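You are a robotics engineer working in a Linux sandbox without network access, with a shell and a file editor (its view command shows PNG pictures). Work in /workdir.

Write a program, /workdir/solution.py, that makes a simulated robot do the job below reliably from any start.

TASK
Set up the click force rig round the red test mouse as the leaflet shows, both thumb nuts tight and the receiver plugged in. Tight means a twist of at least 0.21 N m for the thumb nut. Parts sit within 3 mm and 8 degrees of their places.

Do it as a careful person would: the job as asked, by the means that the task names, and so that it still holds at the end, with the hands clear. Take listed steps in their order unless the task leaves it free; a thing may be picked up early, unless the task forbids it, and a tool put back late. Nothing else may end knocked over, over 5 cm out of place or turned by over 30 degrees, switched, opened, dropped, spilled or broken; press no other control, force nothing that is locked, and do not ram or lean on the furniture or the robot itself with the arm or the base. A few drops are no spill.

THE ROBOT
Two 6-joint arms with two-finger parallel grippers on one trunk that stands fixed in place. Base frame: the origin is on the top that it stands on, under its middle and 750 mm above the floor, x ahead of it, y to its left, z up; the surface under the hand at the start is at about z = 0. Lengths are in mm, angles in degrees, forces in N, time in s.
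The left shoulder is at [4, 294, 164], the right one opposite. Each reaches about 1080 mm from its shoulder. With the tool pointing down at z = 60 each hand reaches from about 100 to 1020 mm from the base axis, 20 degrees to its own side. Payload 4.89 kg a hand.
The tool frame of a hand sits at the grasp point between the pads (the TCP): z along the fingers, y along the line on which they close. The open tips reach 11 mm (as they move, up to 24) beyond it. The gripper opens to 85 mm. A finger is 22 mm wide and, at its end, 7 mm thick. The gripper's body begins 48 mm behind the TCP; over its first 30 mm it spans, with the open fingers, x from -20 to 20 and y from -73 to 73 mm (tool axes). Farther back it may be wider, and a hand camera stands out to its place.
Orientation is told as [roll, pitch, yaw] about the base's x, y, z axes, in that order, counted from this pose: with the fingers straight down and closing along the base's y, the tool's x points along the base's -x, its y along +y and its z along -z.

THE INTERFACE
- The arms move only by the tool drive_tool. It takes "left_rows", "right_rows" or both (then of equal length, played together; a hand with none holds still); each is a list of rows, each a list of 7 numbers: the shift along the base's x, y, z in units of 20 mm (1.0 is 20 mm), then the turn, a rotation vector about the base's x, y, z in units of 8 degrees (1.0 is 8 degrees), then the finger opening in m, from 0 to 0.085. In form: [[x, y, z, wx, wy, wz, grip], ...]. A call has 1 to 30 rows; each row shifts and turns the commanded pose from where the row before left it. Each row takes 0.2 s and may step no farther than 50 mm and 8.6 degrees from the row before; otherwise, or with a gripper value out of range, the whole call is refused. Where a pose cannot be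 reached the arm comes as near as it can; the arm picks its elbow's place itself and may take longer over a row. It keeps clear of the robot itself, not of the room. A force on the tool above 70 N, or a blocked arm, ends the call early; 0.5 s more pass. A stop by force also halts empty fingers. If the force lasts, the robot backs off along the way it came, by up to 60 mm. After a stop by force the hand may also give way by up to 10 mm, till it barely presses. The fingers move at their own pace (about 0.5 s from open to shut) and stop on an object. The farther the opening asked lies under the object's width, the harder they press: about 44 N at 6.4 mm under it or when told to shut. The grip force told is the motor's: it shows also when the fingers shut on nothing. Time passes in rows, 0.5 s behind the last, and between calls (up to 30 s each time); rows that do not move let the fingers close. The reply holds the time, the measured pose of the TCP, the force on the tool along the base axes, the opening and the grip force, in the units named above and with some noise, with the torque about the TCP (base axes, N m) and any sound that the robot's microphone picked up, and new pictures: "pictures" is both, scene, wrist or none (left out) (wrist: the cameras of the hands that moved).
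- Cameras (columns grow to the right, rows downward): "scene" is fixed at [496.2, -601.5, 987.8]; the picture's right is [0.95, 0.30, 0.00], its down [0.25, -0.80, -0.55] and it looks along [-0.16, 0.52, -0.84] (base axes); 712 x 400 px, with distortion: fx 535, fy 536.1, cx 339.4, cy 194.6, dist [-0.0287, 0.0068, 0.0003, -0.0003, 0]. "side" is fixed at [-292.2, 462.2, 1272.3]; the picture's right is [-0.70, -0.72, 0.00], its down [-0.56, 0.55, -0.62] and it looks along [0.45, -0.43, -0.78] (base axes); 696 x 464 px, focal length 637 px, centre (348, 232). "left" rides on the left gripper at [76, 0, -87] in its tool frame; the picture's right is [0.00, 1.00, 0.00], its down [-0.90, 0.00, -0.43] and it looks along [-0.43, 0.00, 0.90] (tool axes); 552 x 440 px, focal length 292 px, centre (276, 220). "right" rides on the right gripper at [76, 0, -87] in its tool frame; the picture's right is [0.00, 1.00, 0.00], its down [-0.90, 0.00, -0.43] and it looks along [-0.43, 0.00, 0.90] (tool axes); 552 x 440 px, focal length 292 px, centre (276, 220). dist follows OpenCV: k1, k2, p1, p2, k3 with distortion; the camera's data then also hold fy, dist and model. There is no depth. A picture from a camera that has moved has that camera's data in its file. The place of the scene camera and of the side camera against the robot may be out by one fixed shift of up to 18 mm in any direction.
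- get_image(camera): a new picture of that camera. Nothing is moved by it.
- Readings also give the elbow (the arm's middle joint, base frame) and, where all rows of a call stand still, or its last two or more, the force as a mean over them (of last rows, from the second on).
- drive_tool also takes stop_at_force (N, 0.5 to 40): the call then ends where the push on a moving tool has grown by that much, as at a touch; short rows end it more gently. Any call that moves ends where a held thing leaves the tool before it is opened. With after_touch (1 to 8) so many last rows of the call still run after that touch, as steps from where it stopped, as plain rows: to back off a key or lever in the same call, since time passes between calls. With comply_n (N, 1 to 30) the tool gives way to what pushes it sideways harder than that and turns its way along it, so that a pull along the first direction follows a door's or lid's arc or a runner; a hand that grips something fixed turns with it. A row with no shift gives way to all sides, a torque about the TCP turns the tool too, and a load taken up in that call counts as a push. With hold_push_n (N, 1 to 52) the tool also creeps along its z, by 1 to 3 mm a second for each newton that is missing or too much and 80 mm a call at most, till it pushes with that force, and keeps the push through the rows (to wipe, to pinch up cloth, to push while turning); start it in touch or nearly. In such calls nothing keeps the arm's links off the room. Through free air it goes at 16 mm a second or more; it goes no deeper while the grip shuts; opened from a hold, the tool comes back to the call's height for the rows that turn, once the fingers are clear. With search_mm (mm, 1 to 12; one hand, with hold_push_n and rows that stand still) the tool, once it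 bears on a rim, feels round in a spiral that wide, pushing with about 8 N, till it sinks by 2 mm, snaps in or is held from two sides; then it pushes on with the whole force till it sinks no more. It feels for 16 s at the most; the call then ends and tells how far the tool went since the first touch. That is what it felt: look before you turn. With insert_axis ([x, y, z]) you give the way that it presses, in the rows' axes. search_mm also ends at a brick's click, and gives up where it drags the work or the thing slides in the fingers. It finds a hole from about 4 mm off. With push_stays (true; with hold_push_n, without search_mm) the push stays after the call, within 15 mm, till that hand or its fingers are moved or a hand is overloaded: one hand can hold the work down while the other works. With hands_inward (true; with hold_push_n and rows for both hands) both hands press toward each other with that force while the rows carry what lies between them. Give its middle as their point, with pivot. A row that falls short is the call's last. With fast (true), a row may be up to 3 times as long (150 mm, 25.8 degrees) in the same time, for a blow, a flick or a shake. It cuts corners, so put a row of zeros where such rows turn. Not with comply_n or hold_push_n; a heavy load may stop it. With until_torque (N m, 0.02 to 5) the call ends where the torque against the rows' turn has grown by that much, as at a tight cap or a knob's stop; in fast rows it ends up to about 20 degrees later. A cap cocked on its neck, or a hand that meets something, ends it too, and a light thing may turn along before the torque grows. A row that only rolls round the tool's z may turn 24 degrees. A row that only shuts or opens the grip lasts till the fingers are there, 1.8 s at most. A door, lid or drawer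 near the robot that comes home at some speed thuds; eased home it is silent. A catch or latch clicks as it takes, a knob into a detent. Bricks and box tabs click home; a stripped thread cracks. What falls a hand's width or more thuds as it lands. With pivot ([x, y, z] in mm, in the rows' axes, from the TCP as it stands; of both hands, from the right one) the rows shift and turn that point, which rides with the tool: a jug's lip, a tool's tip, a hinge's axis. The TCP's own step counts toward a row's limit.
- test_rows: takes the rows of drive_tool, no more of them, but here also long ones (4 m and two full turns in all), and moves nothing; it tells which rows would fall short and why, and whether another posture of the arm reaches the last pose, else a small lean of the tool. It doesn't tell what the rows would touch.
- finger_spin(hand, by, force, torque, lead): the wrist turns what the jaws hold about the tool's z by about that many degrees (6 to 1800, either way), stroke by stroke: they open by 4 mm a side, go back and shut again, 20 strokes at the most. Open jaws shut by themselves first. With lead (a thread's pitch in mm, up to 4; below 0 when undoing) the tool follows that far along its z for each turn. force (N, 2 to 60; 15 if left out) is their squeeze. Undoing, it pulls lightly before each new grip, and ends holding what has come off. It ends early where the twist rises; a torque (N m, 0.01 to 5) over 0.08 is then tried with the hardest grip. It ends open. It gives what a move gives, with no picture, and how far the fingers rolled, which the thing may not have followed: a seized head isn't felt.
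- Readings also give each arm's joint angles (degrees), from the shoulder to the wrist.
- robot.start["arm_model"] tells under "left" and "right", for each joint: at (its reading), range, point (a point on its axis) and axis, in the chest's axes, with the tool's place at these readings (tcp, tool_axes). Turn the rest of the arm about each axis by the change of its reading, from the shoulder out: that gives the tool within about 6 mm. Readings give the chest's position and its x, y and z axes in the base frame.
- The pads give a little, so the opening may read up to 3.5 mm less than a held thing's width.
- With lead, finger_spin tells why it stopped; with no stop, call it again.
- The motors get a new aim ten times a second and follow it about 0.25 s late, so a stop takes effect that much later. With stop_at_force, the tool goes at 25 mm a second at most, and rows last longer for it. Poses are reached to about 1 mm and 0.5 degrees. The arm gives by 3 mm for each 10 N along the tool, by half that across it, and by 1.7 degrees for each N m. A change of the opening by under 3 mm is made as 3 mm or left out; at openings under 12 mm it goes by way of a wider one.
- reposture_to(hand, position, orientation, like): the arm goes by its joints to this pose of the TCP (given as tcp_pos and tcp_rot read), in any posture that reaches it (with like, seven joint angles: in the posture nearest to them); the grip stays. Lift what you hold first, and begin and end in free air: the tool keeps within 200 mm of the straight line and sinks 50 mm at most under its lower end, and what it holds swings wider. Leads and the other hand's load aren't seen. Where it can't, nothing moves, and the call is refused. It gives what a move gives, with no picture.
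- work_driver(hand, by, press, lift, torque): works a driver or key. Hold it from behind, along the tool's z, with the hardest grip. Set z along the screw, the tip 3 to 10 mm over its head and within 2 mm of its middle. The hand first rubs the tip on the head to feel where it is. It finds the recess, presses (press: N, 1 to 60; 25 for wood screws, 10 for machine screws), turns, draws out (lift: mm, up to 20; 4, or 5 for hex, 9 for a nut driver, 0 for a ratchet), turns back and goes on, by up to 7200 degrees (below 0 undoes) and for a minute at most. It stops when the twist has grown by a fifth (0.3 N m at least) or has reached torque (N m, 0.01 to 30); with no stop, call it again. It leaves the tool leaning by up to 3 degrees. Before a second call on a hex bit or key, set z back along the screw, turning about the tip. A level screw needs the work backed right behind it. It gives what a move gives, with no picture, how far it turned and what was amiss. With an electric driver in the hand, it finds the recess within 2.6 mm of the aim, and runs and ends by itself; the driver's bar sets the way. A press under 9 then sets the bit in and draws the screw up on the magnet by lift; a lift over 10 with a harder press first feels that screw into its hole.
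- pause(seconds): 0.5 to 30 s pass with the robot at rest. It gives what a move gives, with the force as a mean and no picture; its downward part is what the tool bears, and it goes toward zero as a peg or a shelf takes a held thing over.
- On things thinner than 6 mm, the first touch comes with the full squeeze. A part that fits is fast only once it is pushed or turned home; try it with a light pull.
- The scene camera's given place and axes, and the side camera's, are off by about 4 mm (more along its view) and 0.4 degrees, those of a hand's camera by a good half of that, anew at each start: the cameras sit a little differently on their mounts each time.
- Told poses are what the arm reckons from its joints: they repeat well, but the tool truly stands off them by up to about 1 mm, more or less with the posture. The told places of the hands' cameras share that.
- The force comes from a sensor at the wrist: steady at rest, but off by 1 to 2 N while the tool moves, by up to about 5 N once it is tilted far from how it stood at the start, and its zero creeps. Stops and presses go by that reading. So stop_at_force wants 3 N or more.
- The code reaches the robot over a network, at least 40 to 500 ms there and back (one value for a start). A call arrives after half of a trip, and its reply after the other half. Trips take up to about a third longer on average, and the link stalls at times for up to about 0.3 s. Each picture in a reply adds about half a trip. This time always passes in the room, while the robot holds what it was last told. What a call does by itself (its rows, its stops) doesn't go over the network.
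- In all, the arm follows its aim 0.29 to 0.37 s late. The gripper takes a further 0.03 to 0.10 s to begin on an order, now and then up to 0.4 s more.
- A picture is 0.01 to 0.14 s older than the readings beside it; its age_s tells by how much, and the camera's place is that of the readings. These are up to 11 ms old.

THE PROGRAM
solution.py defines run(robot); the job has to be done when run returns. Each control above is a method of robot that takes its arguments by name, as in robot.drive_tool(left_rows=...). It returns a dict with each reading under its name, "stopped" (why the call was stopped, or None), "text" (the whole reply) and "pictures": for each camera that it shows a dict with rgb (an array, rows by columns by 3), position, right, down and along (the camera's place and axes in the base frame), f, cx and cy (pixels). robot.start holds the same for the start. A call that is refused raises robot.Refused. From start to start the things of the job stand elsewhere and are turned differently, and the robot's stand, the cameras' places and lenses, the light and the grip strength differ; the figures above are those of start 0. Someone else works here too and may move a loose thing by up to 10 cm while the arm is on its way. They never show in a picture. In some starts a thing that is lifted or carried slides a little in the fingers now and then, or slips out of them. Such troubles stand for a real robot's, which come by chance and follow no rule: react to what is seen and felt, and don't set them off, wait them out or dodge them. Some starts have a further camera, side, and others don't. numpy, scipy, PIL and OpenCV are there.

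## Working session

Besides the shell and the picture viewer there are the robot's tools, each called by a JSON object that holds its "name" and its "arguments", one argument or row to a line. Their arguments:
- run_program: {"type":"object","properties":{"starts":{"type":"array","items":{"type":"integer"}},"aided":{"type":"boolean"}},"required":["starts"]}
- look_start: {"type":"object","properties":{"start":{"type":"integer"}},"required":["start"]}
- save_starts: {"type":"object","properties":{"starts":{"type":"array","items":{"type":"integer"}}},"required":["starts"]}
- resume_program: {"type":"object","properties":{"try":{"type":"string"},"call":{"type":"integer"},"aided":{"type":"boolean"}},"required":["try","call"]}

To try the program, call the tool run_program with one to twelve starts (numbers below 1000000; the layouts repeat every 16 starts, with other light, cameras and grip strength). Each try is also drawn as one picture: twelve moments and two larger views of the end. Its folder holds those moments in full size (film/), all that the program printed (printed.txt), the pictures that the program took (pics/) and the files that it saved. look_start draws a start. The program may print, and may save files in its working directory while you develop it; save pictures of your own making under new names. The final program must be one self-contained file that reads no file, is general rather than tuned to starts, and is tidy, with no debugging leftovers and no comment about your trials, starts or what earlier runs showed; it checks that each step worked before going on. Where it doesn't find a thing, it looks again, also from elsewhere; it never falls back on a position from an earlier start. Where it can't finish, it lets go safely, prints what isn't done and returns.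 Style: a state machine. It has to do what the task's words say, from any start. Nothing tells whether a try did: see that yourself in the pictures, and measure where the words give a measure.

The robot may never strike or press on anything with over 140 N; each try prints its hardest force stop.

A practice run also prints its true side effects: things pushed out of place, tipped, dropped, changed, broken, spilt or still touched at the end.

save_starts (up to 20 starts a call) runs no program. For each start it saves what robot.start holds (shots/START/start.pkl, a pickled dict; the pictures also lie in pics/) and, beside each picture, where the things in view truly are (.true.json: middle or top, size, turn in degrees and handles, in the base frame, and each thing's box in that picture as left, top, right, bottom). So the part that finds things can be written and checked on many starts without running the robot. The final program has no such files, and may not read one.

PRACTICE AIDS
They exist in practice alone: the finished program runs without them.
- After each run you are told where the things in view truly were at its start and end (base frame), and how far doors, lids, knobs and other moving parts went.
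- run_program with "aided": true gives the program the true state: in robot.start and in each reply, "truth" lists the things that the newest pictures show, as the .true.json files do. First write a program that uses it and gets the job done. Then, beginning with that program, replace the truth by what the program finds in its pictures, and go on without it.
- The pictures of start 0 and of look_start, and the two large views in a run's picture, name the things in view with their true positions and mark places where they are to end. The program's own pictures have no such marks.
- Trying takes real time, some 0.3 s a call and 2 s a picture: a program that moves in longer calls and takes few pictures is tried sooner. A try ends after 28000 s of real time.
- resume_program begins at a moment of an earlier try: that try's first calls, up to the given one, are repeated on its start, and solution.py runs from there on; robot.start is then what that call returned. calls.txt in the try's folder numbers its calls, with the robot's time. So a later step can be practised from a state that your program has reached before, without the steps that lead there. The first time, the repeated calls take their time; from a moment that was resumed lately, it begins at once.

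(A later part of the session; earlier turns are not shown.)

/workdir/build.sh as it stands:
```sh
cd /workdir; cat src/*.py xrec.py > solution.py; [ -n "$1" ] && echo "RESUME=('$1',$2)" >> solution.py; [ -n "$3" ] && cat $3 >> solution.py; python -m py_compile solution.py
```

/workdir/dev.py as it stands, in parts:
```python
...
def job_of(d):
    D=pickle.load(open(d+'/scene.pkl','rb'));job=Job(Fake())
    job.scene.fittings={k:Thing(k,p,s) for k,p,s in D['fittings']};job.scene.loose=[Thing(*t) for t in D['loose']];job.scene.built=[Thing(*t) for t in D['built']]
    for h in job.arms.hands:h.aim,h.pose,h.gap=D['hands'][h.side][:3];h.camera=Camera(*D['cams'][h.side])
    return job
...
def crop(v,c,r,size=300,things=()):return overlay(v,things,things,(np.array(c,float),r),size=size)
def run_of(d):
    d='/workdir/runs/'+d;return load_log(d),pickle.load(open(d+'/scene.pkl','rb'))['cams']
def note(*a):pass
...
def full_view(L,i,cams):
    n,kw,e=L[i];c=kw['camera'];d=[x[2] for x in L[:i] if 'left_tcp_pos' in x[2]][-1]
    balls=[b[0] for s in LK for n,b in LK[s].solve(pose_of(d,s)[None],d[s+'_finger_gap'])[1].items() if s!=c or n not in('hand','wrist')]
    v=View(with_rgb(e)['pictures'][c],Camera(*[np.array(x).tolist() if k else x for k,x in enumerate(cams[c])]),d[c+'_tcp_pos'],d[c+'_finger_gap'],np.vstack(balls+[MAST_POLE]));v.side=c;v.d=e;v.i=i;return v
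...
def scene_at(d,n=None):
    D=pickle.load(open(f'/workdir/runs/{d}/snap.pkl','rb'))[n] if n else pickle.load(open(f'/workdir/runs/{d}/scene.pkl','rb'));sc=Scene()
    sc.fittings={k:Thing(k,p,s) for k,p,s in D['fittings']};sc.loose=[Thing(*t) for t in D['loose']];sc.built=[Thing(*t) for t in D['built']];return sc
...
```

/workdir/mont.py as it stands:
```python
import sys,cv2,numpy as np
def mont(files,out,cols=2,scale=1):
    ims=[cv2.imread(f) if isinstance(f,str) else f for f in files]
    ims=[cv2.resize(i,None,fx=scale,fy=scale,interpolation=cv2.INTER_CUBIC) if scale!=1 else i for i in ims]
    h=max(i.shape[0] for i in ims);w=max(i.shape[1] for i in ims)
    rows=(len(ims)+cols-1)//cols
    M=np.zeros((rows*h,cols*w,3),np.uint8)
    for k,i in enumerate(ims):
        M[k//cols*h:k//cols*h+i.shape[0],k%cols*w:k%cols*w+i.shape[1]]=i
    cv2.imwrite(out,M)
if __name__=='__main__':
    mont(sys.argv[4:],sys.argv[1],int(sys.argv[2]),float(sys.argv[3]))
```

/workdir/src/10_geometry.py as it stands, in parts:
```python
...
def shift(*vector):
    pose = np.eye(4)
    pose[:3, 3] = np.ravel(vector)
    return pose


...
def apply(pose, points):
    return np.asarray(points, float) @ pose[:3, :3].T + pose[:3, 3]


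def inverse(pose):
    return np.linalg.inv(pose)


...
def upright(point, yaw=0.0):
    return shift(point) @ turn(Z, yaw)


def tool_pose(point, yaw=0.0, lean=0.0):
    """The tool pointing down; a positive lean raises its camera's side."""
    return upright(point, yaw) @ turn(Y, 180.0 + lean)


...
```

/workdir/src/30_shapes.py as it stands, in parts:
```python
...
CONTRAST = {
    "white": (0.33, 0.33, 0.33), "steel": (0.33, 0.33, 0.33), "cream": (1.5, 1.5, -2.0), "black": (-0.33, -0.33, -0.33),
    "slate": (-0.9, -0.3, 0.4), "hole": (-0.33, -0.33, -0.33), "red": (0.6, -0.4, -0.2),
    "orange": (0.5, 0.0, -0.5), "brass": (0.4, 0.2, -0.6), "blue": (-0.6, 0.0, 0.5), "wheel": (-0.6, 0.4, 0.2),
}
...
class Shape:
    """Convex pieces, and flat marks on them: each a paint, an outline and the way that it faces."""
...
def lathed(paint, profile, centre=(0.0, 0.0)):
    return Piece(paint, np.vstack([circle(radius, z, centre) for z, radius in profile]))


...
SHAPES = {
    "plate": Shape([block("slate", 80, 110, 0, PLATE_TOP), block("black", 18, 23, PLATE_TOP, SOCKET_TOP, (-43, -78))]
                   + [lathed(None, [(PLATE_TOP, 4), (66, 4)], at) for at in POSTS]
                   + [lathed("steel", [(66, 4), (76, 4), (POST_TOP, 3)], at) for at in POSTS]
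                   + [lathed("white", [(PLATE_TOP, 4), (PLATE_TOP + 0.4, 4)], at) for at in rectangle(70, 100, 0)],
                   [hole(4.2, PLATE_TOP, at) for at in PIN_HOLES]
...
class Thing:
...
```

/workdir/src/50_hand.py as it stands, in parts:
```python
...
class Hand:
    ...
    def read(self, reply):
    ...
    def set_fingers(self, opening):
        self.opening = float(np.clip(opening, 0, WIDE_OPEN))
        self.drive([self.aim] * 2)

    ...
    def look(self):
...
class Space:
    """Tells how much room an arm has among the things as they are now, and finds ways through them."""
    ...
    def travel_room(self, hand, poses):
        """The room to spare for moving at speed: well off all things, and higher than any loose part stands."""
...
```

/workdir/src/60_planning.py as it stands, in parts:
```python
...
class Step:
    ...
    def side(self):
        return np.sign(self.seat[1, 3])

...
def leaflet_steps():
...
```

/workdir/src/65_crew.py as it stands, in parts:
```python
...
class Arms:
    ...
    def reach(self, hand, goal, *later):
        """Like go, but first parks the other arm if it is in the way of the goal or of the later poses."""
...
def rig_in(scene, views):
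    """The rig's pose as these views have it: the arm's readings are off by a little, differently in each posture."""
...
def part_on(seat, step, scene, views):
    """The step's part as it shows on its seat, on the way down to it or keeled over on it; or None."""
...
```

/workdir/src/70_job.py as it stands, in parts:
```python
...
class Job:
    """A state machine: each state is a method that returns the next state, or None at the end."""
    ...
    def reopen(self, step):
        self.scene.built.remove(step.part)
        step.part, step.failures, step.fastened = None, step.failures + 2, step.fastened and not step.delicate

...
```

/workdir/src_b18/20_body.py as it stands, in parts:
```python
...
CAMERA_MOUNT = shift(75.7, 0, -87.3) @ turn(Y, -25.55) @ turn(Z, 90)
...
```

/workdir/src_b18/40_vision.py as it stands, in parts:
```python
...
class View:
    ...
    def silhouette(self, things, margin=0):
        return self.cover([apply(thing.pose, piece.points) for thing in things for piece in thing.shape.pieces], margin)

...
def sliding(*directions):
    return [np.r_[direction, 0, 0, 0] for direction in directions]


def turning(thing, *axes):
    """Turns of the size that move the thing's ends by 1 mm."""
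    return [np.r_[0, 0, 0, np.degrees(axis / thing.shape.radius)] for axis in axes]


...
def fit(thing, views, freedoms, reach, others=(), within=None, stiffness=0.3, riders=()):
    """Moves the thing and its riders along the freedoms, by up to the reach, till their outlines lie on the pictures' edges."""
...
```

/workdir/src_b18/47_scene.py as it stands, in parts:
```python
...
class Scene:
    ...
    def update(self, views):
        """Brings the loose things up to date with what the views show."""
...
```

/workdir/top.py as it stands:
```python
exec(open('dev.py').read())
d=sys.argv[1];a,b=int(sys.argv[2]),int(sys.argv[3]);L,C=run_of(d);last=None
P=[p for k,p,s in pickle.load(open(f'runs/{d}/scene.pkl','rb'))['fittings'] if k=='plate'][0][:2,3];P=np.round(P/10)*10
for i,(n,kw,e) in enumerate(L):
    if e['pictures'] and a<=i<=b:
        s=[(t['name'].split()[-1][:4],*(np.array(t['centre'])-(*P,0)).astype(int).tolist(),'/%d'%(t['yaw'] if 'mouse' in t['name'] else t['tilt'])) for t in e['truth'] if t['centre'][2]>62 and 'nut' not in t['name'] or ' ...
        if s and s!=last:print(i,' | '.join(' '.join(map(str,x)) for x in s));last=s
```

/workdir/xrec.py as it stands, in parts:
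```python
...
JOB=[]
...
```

```bash
cd /workdir && grep " RES" runs/019_*/notes.txt | sed 's/runs.019_start//; s/.notes.txt//; s/  */ /g; s/\[ /[/g; s/ \]/]/g; s/RES //'; cat > tp.sh <<'E'
python top.py $1 $2 $3 | sed -E 's/mous -[23] -?[01] 30 .-(89|90|91)//; s/bush/b/g; s/plun/p/g; s/weig/w/g; s/\| p [^|]*//g; s/\| w -?[0-9]+ -?[0-9]+ (1[0-9][0-9]|[67][0-9]) [^|]*//' | uniq -f1
E
sh tp.sh 019_start20 500 720; sh tp.sh 019_start21 500 720
```

```text
17:550 fresh 1 [1.5 2.2 0.2] [3. 3.] b:25 15 65/3 w:26 17 93/3 m:-3 0/-90
17:638 fresh 1 [1.4 1.6 -0.4] [2. 1.] b:25 16 65/1 w:27 16 93/1 m:-3 0/-90
17:672 fresh 2 [0.5 -3.2 1.] [1. -4.] b:25 -15 66/3 w:26 -18 93/4 W:26 16 93/1 m:-3 0/-90
17:761 fresh 2 [1.3 -2.6 1.] [2. -2.] b:25 -15 65/2 w:27 -17 93/2 W:25 9 92/9 m:-3 0/-90
18:525 fresh 1 [1.1 1.8 0.2] [1. 3.] b:25 15 65/2 w:26 17 93/2 m:-2 0/-90
18:559 fresh 2 [1.6 -1.8 0.4] [2. -1.] b:25 -15 65/1 w:27 -16 93/2 W:25 16 93/1 m:-2 0/-90
18:565 inspect finish [0.4 1.6 -0.] [1.8 -1.8 -0.1] b:25 -15 65/1 w:27 -16 93/2 W:25 16 93/1 m:-2 0/-90
18:575 later 2 [1.5 -1.8 0.5] [2. -1.] b:25 -15 65/1 w:27 -16 93/2 W:25 16 93/1 m:-2 0/-90
18:660 fresh 2 [0.5 -1.7 1.3] [1. -1.] b:25 -16 65/1 w:26 -16 93/2 W:24 16 93/1 m:-2 0/-90
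18:666 inspect finish [-0.4 1.5 0.8] [0.8 -1.4 1.1] b:25 -16 65/1 w:26 -16 93/2 W:24 16 93/1 m:-2 0/-90
18:676 later 1 [-0.6 1.2 -0.4] [-1. 2.] b:25 15 65/0 w:24 16 93/1 W:26 -16 93/2 m:-2 0/-90
18:764 fresh 1 [1.1 1.5 0.3] [0. 1.] b:25 15 65/1 w:26 16 93/1 W:26 -15 93/2 m:-2 -1/-90
18:770 inspect finish [1.1 1.5 0.] [0.9 -0.6 -0.] b:25 15 65/1 w:26 16 93/1 W:26 -15 93/2 m:-2 -1/-90
18:780 later 2 [0.8 -0.5 0.4] [2. 1.] b:25 -15 65/0 w:26 -15 93/2 W:26 16 93/1 m:-2 -1/-90
18:853 sabotage
18:868 fresh 2 [-7.1 4.7 -4.1] [-11. 12.] b:23 -14 67/13 w:18 -10 89/16 W:19 14 92/8 m:-2 -1/-90
20:488 fresh 1 [0.7 0.7 0.1] [2. -0.] b:25 15 65/0 w:26 15 93/2 m:-3 1/-90
20:526 fresh 2 [1.2 -3.3 0.8] [1. -4.] b:25 -15 66/4 w:26 -18 93/4 W:25 10 92/7 m:-3 1/-90
20:613 fresh 2 [0.7 -2.7 0.6] [2. -3.] b:25 -15 65/3 w:26 -17 93/3 W:24 8 91/10 m:-3 1/-90
21:506 fresh 1 [0.9 1.5 0.3] [1. 1.] b:25 15 65/0 w:26 16 93/1 m:-3 1/-90
21:547 fresh 2 [1. -2.9 0.4] [1. -2.] b:25 -15 65/2 w:26 -17 93/2 W:26 16 93/1 m:-3 1/-90
21:635 fresh 2 [1.7 -2.2 0.2] [2. -2.] b:25 -15 65/2 w:27 -17 93/2 W:24 9 92/9 m:-3 1/-90
23:505 fresh 1 [0.2 1.7 -0.] [1. 1.] b:25 15 65/0 w:25 16 93/1 m:-3 0/-90
23:539 fresh 2 [0.9 -1.6 0.7] [1. -3.] b:25 -15 65/2 w:26 -16 93/2 W:25 16 93/1 m:-3 0/-90
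23:545 inspect finish [0.1 1.8 0.5] [1.1 -1.8 0.2] b:25 -15 65/2 w:26 -16 93/2 W:25 16 93/1 m:-3 0/-90
23:555 later 2 [1. -1.9 0.8] [1. -2.] b:25 -15 65/2 w:26 -16 93/2 W:25 16 93/1 m:-3 0/-90
23:657 fresh 2 [0.9 -1.8 0.1] [1. -2.] b:25 -15 65/1 w:26 -16 93/2 W:25 14 92/3 m:-3 0/-90
23:663 inspect finish [-0.1 -0.5 -0.2] [1. -1.6 0.5] b:25 -15 65/1 w:26 -16 93/2 W:25 14 92/3 m:-3 0/-90
23:673 later 1 [0.1 -0.7 -0.3] [0. -3.] b:25 15 65/0 w:25 14 92/3 W:26 -16 93/2 m:-3 0/-90
23:760 fresh 1 [1.2 1.7 -0.2] [2. 1.] b:25 16 65/1 w:26 16 93/1 W:26 -15 93/1 m:-3 0/-90
23:766 inspect finish [1.1 1.7 -0.2] [0.9 -0.8 -0.1] b:25 16 65/1 w:26 16 93/1 W:26 -15 93/1 m:-3 0/-90
23:776 later 1 [1.1 1.6 0.1] [2. 1.] b:25 16 65/1 w:26 16 93/1 W:26 -15 93/1 m:-3 0/-90
23:845 sabotage
23:859 fresh 1 [-6.6 -3.2 -3.5] [-10. -8.] b:24 15 66/10 w:19 11 89/13 W:22 -11 92/7 m:-3 0/-90
38:571 fresh 1 [2.5 0.7 0.] [3. -0.] b:25 15 65/2 w:27 15 93/3 m:-2 0/-90
38:687 fresh 2 [1.7 -2.4 0.5] [3. -1.] b:25 -15 65/3 w:27 -17 93/3 W:27 9 92/9 m:-2 0/-89
500  | b 25 15 65 /0 | b 25 -15 65 /0 | w 26 15 93 /2
519  | b 25 14 66 /7 | w 26 -18 93 /4 | b 25 -15 66 /4 | w 25 10 92 /7
538  | b 25 14 66 /8 | b 25 -15 66 /4 | w 24 9 92 /8
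568  | b 25 14 66 /9 | b 25 -15 65 /0 | w 24 9 92 /9
606  | b 25 14 66 /10 | w 26 -17 93 /3 | b 25 -15 65 /3 | w 24 8 91 /10
624  | b 25 14 67 /12 | b 25 -15 66 /4 | w 24 8 89 /14
654  | b 25 14 67 /11 | b 25 -15 65 /0 | w 24 8 89 /14
717  | b 25 14 67 /11 | b 25 -15 65 /0 | w 23 8 89 /14
501  | b 25 15 65 /0 | b 26 -15 65 /0 | w 26 16 93 /1
540  | b 25 15 65 /0 | w 26 -17 93 /2 | b 25 -15 65 /2 | w 26 16 93 /1
558  | b 25 15 65 /0 | b 25 -15 65 /1 | w 26 15 93 /2
588  | b 25 15 65 /0 | b 25 -15 65 /0 | w 26 14 93 /3
597  | b 25 15 65 /1 | b 25 -15 65 /0 | w 26 14 93 /3
628  | b 25 13 66 /9 | w 27 -17 93 /2 | b 25 -15 65 /2 | w 24 9 92 /9
647  | b 25 13 66 /10 | b 25 -15 65 /0 | w 24 9 92 /10
678  | b 25 13 67 /10 | b 25 -15 65 /0 | w 24 8 91 /11
684  | b 25 14 67 /12 | b 25 -15 65 /0 | w 24 8 89 /14
707  | b 25 14 67 /12 | b 26 -15 65 /0 | w 24 8 89 /14
714  | b 25 14 67 /12 | b 26 -15 65 /0 | w 24 7 89 /14
```

```bash
cd /workdir && grep -E "weight 1 approach" runs/019_start{18,20,21,23}/notes.txt | head; cat > w6.py <<'E'
exec(open('dev.py').read())
d='019_start20';job=job_of('runs/'+d);sc=scene_at(d,455 if 0 else max(k for k in pickle.load(open(f'runs/{d}/snap.pkl','rb')) if k<490));job.scene.__dict__.update(sc.__dict__)
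for h in job.arms.hands:h.aim=h.pose=h.parks[0];h.gap=85
P=sc.fittings['plate'].pose;sp=Space(sc)
for h in job.arms.hands:
  for lean,pt in ((-15,(-75,0,75)),(-25,(-60,0,80)),(-35,(-60,0,80))):
    row=[]
    for az in (-50,-30,0,30,50):
        T=P@upright((25,0,0),az)@tool_pose(pt,0,lean);eye=(T@CAMERA_MOUNT)[:3,3]-apply(P,(25,0,40))
        row.append(sp.travel_room(h,[T])[:,0].min().round())
    print(h.side,lean,row,eye.round(),round(np.degrees(np.arctan2(eye[2],np.hypot(*eye[:2])))))
E
export OMP_NUM_THREADS=1; python w6.py
```

```text
runs/019_start18/notes.txt:487 weight 1 approach
runs/019_start18/notes.txt:728 weight 1 approach
runs/019_start20/notes.txt:453 weight 1 approach
runs/019_start21/notes.txt:471 weight 1 approach
runs/019_start23/notes.txt:472 weight 1 approach
runs/019_start23/notes.txt:724 weight 1 approach
runs/019_start23/notes.txt:827 weight 1 approach
left -15 [np.float64(-14.0), np.float64(-1.0), np.float64(0.0), np.float64(-1.0), np.float64(-14.0)] [-110. -131.  100.] 30
left -25 [np.float64(-14.0), np.float64(-12.0), np.float64(0.0), np.float64(-12.0), np.float64(-14.0)] [-106. -127.   87.] 28
left -35 [np.float64(-14.0), np.float64(-10.0), np.float64(0.0), np.float64(-10.0), np.float64(-14.0)] [-111. -132.   68.] 22
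right -15 [np.float64(-14.0), np.float64(-1.0), np.float64(0.0), np.float64(-1.0), np.float64(-14.0)] [-110. -131.  100.] 30
right -25 [np.float64(-14.0), np.float64(-12.0), np.float64(0.0), np.float64(-12.0), np.float64(-14.0)] [-106. -127.   87.] 28
right -35 [np.float64(-14.0), np.float64(-10.0), np.float64(0.0), np.float64(-10.0), np.float64(-14.0)] [-111. -132.   68.] 22
```

```bash
cd /workdir && cat > x8.py <<'E'
def peek(job,tag):
    h=job.hand;P=job.scene.fittings['plate'].pose;h.set_fingers(85);idx=[]
    for az in (-28,28):
        if job.arms.reach(h,P@upright((25,0,0),az)@tool_pose((-75,0,90),0,-20)):h.look();idx.append(job.robot.n)
    note(0,' PEEK',tag,*idx)
verify0,take0=Job.verify,Job.take_off;sits0=sits;FORCE=set();CY=[0];choose0=Job.choose;FIRST=[1]
def sits(part,seat):
    return JOB[0].step not in FORCE if part.kind=='weight' else sits0(part,seat)
def choose(self):
    if FIRST:FIRST.pop();peek(self,'start')
    for st in self.steps[::-1]:
        if st in FORCE:
            if st is not self.steps[-1]:peek(self,'off2')
            self.reopen(st);self.step=st;return self.verify
    if LASTOFF:LASTOFF.pop();peek(self,'off1')
    return choose0(self)
LASTOFF=[]
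def verify(self):
    st=self.step;nxt=verify0(self)
    if st in FORCE and len(FORCE)==1:LASTOFF.append(1)
    FORCE.discard(st)
    if st.part and st.name!='plunger 1':
        peek(self,st.name.replace(' ',''))
        if st.kind=='weight':
            for _ in range(2):self.robot.pause(seconds=30)
            peek(self,'wait')
    return nxt
def inspect(self):
    CY[0]+=1
    if CY[0]>=2:return self.finish
    for s in self.steps:s.failures=0
    FORCE.update(self.steps[-2:]);return self.choose
Job.verify,Job.inspect,Job.choose=verify,inspect,choose
E
sh build.sh 019_start20 453 x8.py
```

```text
(no output)
```

{"name": "resume_program", "arguments": {
  "try": "019_start20",
  "call": 453,
  "aided": true
}}

```text
start 20: the program ran to its end; ended at 1785 s after 348 calls; force stops 0; side effects: none; picture: runs/020_start20/film.png
truly, at the start (base frame, mm): locating pin middle [152.0, -21.0, 14.0], turned 67.0 degrees; locating pin middle [480.0, 52.0, 14.0], turned -12.0 degrees; locating pin middle [381.0, 160.0, 14.0], turned 86.0 degrees; locating pin middle [472.0, -115.0, 14.0], turned -132.0 degrees; red test mouse middle [564.0, 242.0, 16.0], turned 88.0 degrees; guide bridge middle [472.0, -268.0, 6.0], turned 91.0 degrees; spacer middle [147.0, 275.0, 20.0], turned 139.0 degrees; guide bush middle [169.0, 66.0, 10.0], turned -162.0 degrees; plunger middle [437.0, 122.0, 8.0], turned -80.0 degrees; ring weight middle [575.0, -382.0, 9.0], turned -80.0 degrees; spacer middle [402.0, 200.0, 20.0], turned 118.0 degrees; guide bush middle [207.0, -85.0, 10.0], turned 180.0 degrees; plunger middle [337.0, 326.0, 8.0], turned 100.0 degrees; ring weight middle [357.0, -402.0, 9.0], turned 141.0 degrees; red receiver middle [340.0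, -246.0, 26.0], turned -65.0 degrees; thumb nut middle [202.0, -139.0, 8.0], turned 77.0 degrees
truly, at the end (base frame, mm): locating pin middle [312.0, -52.0, 19.0], turned 67.0 degrees; locating pin middle [402.0, -54.0, 19.0], turned -27.0 degrees; locating pin middle [401.0, -106.0, 19.0], turned 86.0 degrees; locating pin middle [312.0, -108.0, 19.0], turned -132.0 degrees; red test mouse middle [357.0, -80.0, 30.0], turned -90.0 degrees; guide bridge middle [384.0, -80.0, 60.0], turned 90.0 degrees; spacer middle [385.0, -158.0, 34.0], turned 139.0 degrees; guide bush middle [385.0, -64.0, 65.0], turned -158.0 degrees; plunger middle [385.0, -64.0, 74.0], turned 55.0 degrees; ring weight middle [385.0, -63.0, 93.0], turned 53.0 degrees; spacer middle [385.0, -2.0, 34.0], turned 114.0 degrees; guide bush middle [385.0, -95.0, 66.0], turned 136.0 degrees; plunger middle [386.0, -96.0, 75.0], turned 140.0 degrees; ring weight middle [387.0, -98.0, 93.0], turned 112.0 degrees; red receiver middle [322.0, -158.0, 38.0], turned -90.0 degrees; thumb nut middle [385.0, -2.0, 73.0], turned 52.0 degrees
The rig is set up.
348 calls real 506 cpu 22
```

```bash
cd /workdir && cat > w7.py <<'E'
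exec(open('dev.py').read())
d=sys.argv[1];L,C=run_of(d);sc=scene_at(d);P=sc.fittings['plate'].pose;ims=[]
for l in open(f'runs/{d}/notes.txt'):
    w=l.split()
    if w[1]=='PEEK':
        print(w[2:],end=' ')
        for i in w[3:]:
            v=full_view(L,int(i),C)
            if len(ims)<2 or w[2]=='weight2':ims.append(crop(v,apply(P,(25,0,66)),50,480))
mont(ims[::2]+ims[1::2],'o.png',3)
E
export OMP_NUM_THREADS=1; python w7.py 020_start20
```

```text
['start', '3', '5'] ['weight1', '42', '44'] ['wait', '49', '51'] ['weight2', '91', '93'] ['wait', '98', '100'] ['off2', '135', '137'] ['off1', '171', '173'] ['plunger2', '251', '253'] ['weight1', '289', '291'] ['wait', '296', '298'] ['weight2', '338', '340'] ['wait', '345', '347'] 
```

View /workdir/o.png

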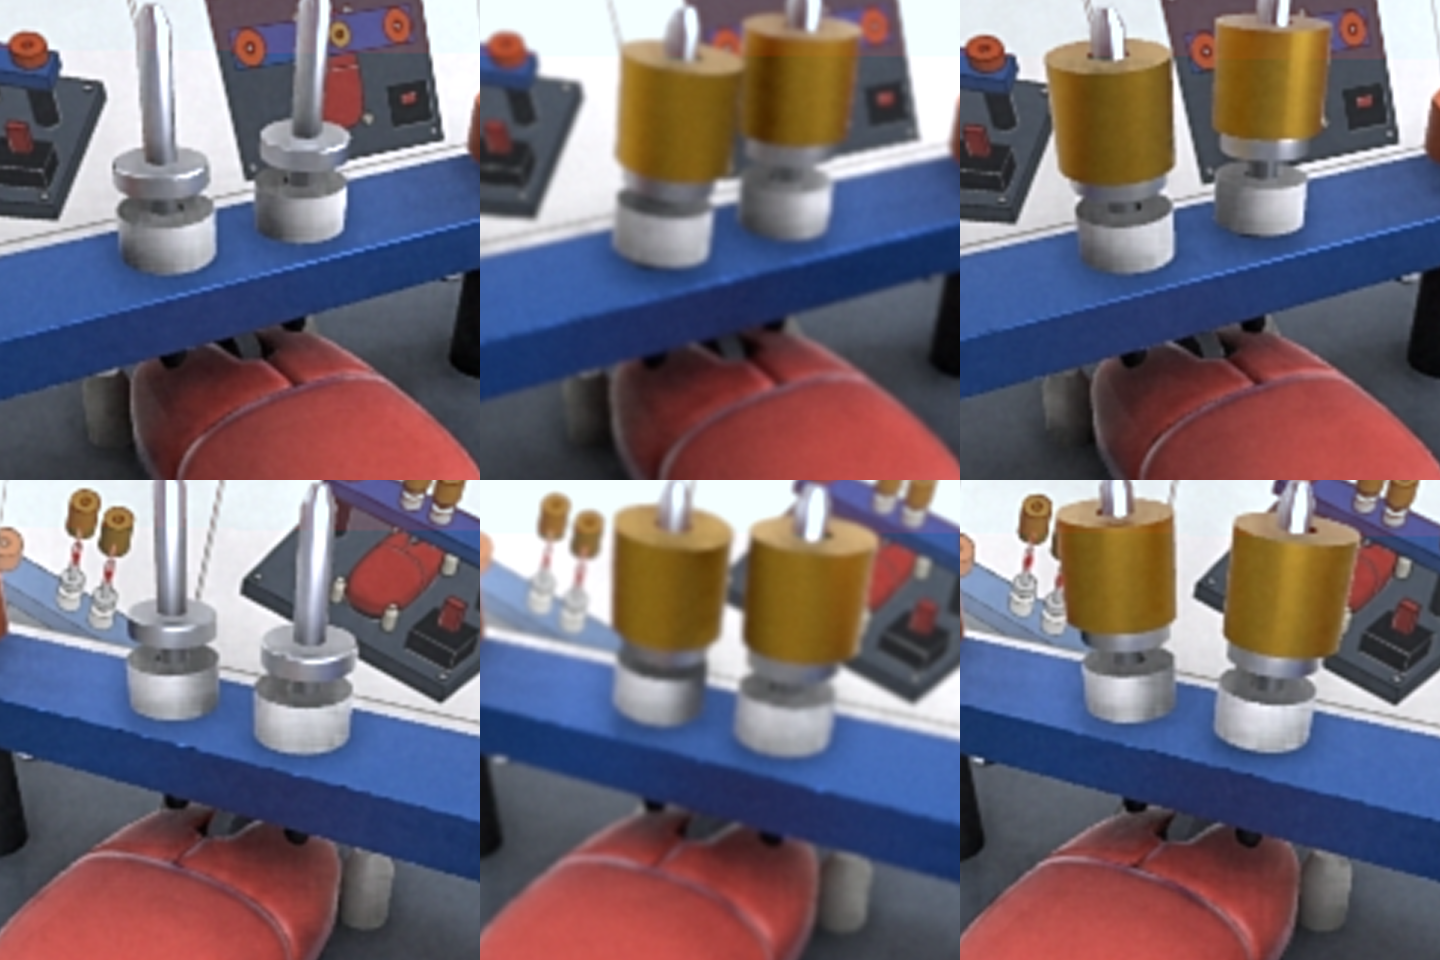

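```bash
cd /workdir && cat > w8.py <<'E'
exec(open('dev.py').read())
CONTRAST['tip']=(-.8,0,0)
SHAPES['tip']=Shape([lathed('tip',[(0,1),(1.5,2.3),(3,3),(6,3)])])
d=sys.argv[1];L,C=run_of(d);sc=scene_at(d);P=sc.fittings['plate'].pose;ims=[];st=leaflet_steps();sc.loose=[]
sc.built=[Thing(s.kind,P@shift(-.8*X*(s.kind=='bridge'))@s.seat) for s in st if s.kind not in('weight','plunger','bush')]
f=lambda v:' '.join('%4.1f'%x for x in v)
for l in open(f'runs/{d}/notes.txt'):
    w=l.split()
    if w[1]=='PEEK' and len(w)>4:
        vs=[full_view(L,int(i),C) for i in w[3:]];rig=rig_in(sc,vs);out='%-8s %s'%(w[2],vs[0].side[0])
        oth=[Thing(t.kind,rig@inverse(P)@t.pose) for t in sc.built];M=[t for t in oth if t.kind=='mouse'][0];oth.remove(M)
        m=fit(M,vs,sliding(X,Y)+turning(M,Z),1.5,oth);out+=' m '+f(apply(m.pose-M.pose,(28,0,26))[:2])
        for k in (0,1):
            seat=rig@st[13+k].seat;t=Thing('tip',seat);t.pose=fit(t,vs,sliding(X-.3*Z,Y-.3*Z*(1-2*k)),3,oth).pose
            b=Thing('bush',rig@st[11+k].seat);b.pose=fit(b,vs,sliding(X,Y,Z/3),2,oth,within=(apply(b.pose,(0,0,11)),12)).pose
            has=any('weight' in x['name'] and 80<x['centre'][2]<100 and (x['centre'][1]-P[1,3])*(1-2*k)>0 for x in vs[0].d['truth'])
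            q=part_on(rig@st[(15 if has else 13)+k].seat,st[(15 if has else 13)+k],sc,vs)
            out+=' | t '+f((t.pose-seat)[:2,3])+' b '+f((b.pose-seat)[:2,3])
            out+=(' w ' if has else ' p ')+(f(apply(q.pose,(0,0,9 if has else 53))-apply(seat,(0,0,53)))+' /'+f(np.degrees(q.pose[:2,2])) if q else 'none')
            ims+=[crop(v,apply(seat,(0,0,2)),8,110,[t]) for v in vs]
        print(out)
mont(ims,'o.png',12)
E
export OMP_NUM_THREADS=1; python w8.py 020_start20; grep -E " lean| pinch [0-9]" runs/020_start20/notes.txt | sed 's/  */ /g'
```

```text
start    l m -0.4  0.7 | t -0.2  1.6 b -0.2  1.0 p  1.3  1.2 -0.9 / 0.2 -1.3 | t -0.1 -0.2 b -0.6 -0.0 p -0.9 -0.7 -0.6 /-2.0 -0.0
weight1  l m -0.4  0.7 | t -0.2  1.7 b -0.3  1.3 w -0.4  1.7 -0.3 / 0.2  0.0 | t -0.0 -0.3 b -0.7 -0.1 p -0.7 -0.7 -0.6 /-1.5  0.0
wait     l m -0.4  0.8 | t -0.2  1.8 b -0.5  1.4 w -0.6  1.8 -0.3 / 0.2 -0.3 | t -0.3 -0.2 b -0.7  0.0 p -0.6 -0.7 -0.6 /-1.6 -0.4
weight2  r m -0.7  0.3 | t  0.5  1.8 b -0.0 -1.1 w -1.5 -5.1 -0.6 /-3.2 -7.6 | t -0.4  0.6 b -0.4 -0.5 w  1.1 -2.7  0.2 / 1.1 -4.3
wait     r m -0.7  0.5 | t  0.6  1.9 b  0.2 -1.1 w -1.3 -5.0 -0.6 /-3.1 -7.4 | t -0.3  0.5 b -0.3 -0.5 w  1.3 -2.7  0.2 / 1.3 -3.7
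off2     l m -0.3  0.6 | t  0.2  2.3 b -0.1 -1.3 w -1.7 -5.5 -1.2 /-1.6 -8.7 | t -0.5  0.5 b -0.6 -0.1 p  0.2 -1.7 -0.5 /-0.7 -3.3
off1     l m -0.3  0.8 | t -0.1  2.5 b -1.3 -1.2 p -2.5 -4.5 -1.6 /-6.1 -7.4 | t -0.8  0.6 b -0.7 -0.1 p -0.7 -1.1 -0.2 /-1.4 -1.3
plunger2 l m -0.5  0.3 | t  0.7  1.4 b -0.0  1.3 p  0.4  1.5 -0.8 /-4.0 -1.8 | t -0.2 -0.4 b -0.5 -0.1 p  0.1 -0.8 -0.6 /-1.1 -0.9
weight1  l m -0.7  0.2 | t -0.2  1.0 b -0.0  1.3 w  0.3  2.8 -0.3 / 1.3  1.1 | t -0.5 -0.5 b -0.6 -0.1 p -0.6 -0.5 -0.6 /-1.7  0.9
wait     l m -0.6  0.4 | t -0.2  1.0 b  0.1  1.2 w  0.3  2.8 -0.2 / 0.9  1.3 | t -0.3 -0.5 b -0.6 -0.1 p -0.5 -0.5 -0.6 /-1.7  1.2
weight2  l m -0.6  0.3 | t  0.2  1.5 b -0.0  1.2 w -0.2  2.4 -0.3 /-0.0  0.2 | t -1.7  0.7 b -0.3 -0.5 w  2.0 -3.1  0.3 / 3.6 -4.4
wait     l m -0.6  0.3 | t  0.3  1.5 b -0.1  1.2 w -0.3  2.4 -0.3 /-0.7  0.6 | t -1.7  0.7 b -0.2 -0.6 w  1.9 -3.1  0.4 / 3.4 -4.0
26 lean [0.99 1.86 1.03] [-0.2 -0.6 -0.3]
27 lean [0.12 1.99 0.92] [ 0.4 -0.8 -0.5]
74 lean [ 0.79 -1.72 0.39] [-1. -0.2 -0.6]
76 lean [ 1.01 -1.96 1.18] [-0.2 0.2 -1.2]
202 pinch 6.1 [ 0.54 0.12 73.04] [ 0.3 -1.29 -0.25]
211 pinch 6.1 [ 0.22 0.43 73.24] [-0.15 -1.53 0.73]
234 pinch 6.1 [-0.84 0.01 71.63] [-0.04 -1.4 0.32]
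242 pinch 6.1 [ 0.71 0.53 73.51] [-0.61 -0.67 0.34]
273 lean [1.18 2.48 0.99] [-0.1 -1.5 -0.9]
274 lean [0.25 1.91 0.88] [ 0.2 -2.2 -1.1]
320 lean [ 1.94 -2.77 0.82] [-0.4 -2. -0.7]
323 lean [ 0.58 -0.94 0.71] [-0.5 -1.9 0. ]
```

```bash
cd /workdir && cat > w9.py <<'E'
exec(open('dev.py').read())
f=lambda v:' '.join('%5.2f'%x for x in v)
for d in sys.argv[1:]:
    d=d[5:];L,C=run_of(d);S=pickle.load(open(f'runs/{d}/snap.pkl','rb'));out=d[9:].ljust(3)
    for l in open(f'runs/{d}/notes.txt'):
        w=l.split()
        if len(w)>1 and w[1]=='rig':
            n=int(w[0]);idx=[i for i in range(n-2,n+1) if L[i][0]=='get_image'][-2:];sc=scene_at(d,max(k for k in S if k<n));P=sc.fittings['plate']
            if not 9<=len(sc.built)<=12:continue
            vs=[full_view(L,i,C) for i in idx];sc.loose=[];br=[t for t in sc.built if t.kind=='bridge'][0]
            for v in vs:v.clear[v.silhouette([Thing('weight',v.tool@shift(0,0,15))],margin=3)]=0
            rig=rig_in(sc,vs);b=Thing('bridge',rig@inverse(P.pose)@br.pose);g=fit(b,vs,sliding(X,Y)+turning(b,Z),1.2,[t for t in sc.things if t is not br])
            if len(sc.built)==9 and '|' in out:continue
            out+=' |%d%s'%(len(sc.built),vs[0].side[0])+f((g.pose-b.pose)[:2,3])
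    print(out)
E
export OMP_NUM_THREADS=1; python w9.py runs/019_* > a.txt & python w9.py runs/018_* > b.txt; wait; cat a.txt b.txt | cut -c1-140
```

```text
17  |9l-0.94  0.06 |10l-0.73 -0.16 |10l-0.95 -0.18 |11l-0.64 -0.06 |11l-0.56 -0.11 |12l-0.76  0.04 |12l-0.75 -0.41
18  |9r-1.01 -0.54 |10r-0.29 -0.21 |10r-0.57 -0.53 |11r-0.57 -0.59 |11r-0.60 -0.55 |12r-0.67 -0.54 |12r-0.55 -0.50
20  |9l-0.73  0.40 |10l-1.01  0.45 |10l-0.98  0.21 |11l-0.68  0.35 |11l-0.62  0.35 |12l-0.83  0.57 |12l-0.72  1.45
21  |9r-1.12 -0.23 |10r-1.10  0.54 |10r-0.93  0.04 |11r-0.65  0.09 |11r-0.51  0.03 |12r-0.55  0.10 |12r-0.53  0.02
23  |9r-1.09  0.37 |10l-0.93  0.46 |10l-1.53 -0.03 |11l-0.79  0.36 |11l-0.83  0.45 |12l-0.70  0.34 |12l-0.76 -0.22
24  |9l-0.64 -0.28 |10r-0.77 -0.63 |10r-0.21 -0.47 |11r-0.68 -0.40 |11r-0.68 -0.38 |11r-0.49 -0.43 |12r-0.50 -0.49 |12r-0.46 -0.49
38  |9r-0.85  0.32 |10r-0.55  0.28 |10r-0.84  0.42 |11r-0.65  0.31 |11r-0.58  0.40 |12r-0.67  0.30 |12r-0.60  0.21
1   |9l-0.77  0.15 |10l-1.03  0.02 |10l-1.25  0.17 |11l-0.77  0.00 |11l-0.71  0.08 |12l-0.68  0.17 |12l-0.77  1.46
13  |9r-0.63 -0.48 |10r-0.68 -0.44 |10r-0.84 -0.85 |11l-0.61 -0.59 |11l-0.62 -0.45 |12l-0.59 -0.04 |12l-0.54  1.45
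14  |9l-0.28  0.38 |10r-0.46  0.41 |10r-0.49  0.31 |11r-0.48  0.41 |11r-0.47  0.42 |12r-0.51  0.28 |12r-0.45  0.22
15  |9l-0.89  0.57 |10l-0.66  0.46 |10l-0.69  0.31 |11l-0.49  0.42 |11l-0.37  0.39 |12r-0.62  0.32 |12r-0.41  0.37
5   |9r-1.05 -0.25 |10r-1.11  0.04 |10r-0.68 -0.13 |11r-0.62  0.05 |11r-0.62  0.03 |12r-0.64 -0.06 |12r-0.64 -0.17
6   |9l-0.87  0.31 |10l-0.72  0.41 |10l-0.88  0.57 |11l-0.40  0.44 |11l-0.37  0.44 |12l-0.66  0.61 |12l-0.66  0.13
7   |9r-1.00  0.26 |10l-1.11  0.52 |10l-0.94  0.25 |11l-0.66  0.35 |11l-0.61  0.33 |12l-0.73  0.27 |12l-0.71  0.31
9   |9l-0.36 -0.34 |10l-0.71 -0.42 |10l-0.59 -0.60 |11r-0.62 -0.50 |11r-0.55 -0.39 |12r-0.58 -0.42 |12r-0.52 -0.47
```

```bash
cd /workdir && ls && wc -l src/* && cat build.sh && cat ed.py
```

```text
__pycache__
a.txt
b.txt
build.sh
d1.py
dev.py
e1.py
ed.py
g1.py
k2.npy
m1.py
m2.py
m3.py
m4.py
m5.py
m6.py
m7.py
m8.py
m9.py
meas.py
mk.py
mont.py
nb.sh
nt.sh
o.png
p1.py
pics
runs
scenes
shots
slid.py
solution.py
src
src_b18
src_old
start0
t1.py
t2.py
top.py
tp.sh
v
w1.py
w2.py
w3.py
w4.py
w5.py
w6.py
w7.py
w8.py
w9.py
x1.py
x2.py
x3.py
x4.py
x5.py
x6.py
x7.py
x8.py
xlib.py
xm.py
xrec.py
   101 src/10_geometry.py
    99 src/20_body.py
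   217 src/30_shapes.py
   265 src/40_vision.py
    84 src/45_finding.py
   201 src/47_scene.py
   256 src/50_hand.py
   255 src/60_planning.py
   164 src/65_crew.py
   483 src/70_job.py
  2125 total
cd /workdir; cat src/*.py xrec.py > solution.py; [ -n "$1" ] && echo "RESUME=('$1',$2)" >> solution.py; [ -n "$3" ] && cat $3 >> solution.py; python -m py_compile solution.py
import glob
def sub(*pairs):
    for old,new in zip(pairs[::2],pairs[1::2]):
        hits=[f for f in sorted(glob.glob('/workdir/src/*.py')) if old in open(f).read()]
        assert len(hits)==1 and open(hits[0]).read().count(old)==1,(len(hits),old)
        s=open(hits[0]).read().replace(old,new);open(hits[0],'w').write(s)
def between(a,b,new):
    hits=[f for f in sorted(glob.glob('/workdir/src/*.py')) if a in open(f).read()];assert len(hits)==1,(hits,a)
    s=open(hits[0]).read();assert s.count(a)==1,a;i=s.index(a);j=len(s) if b is None else s.index(b,i+1);open(hits[0],'w').write(s[:i]+new+s[j:])
```

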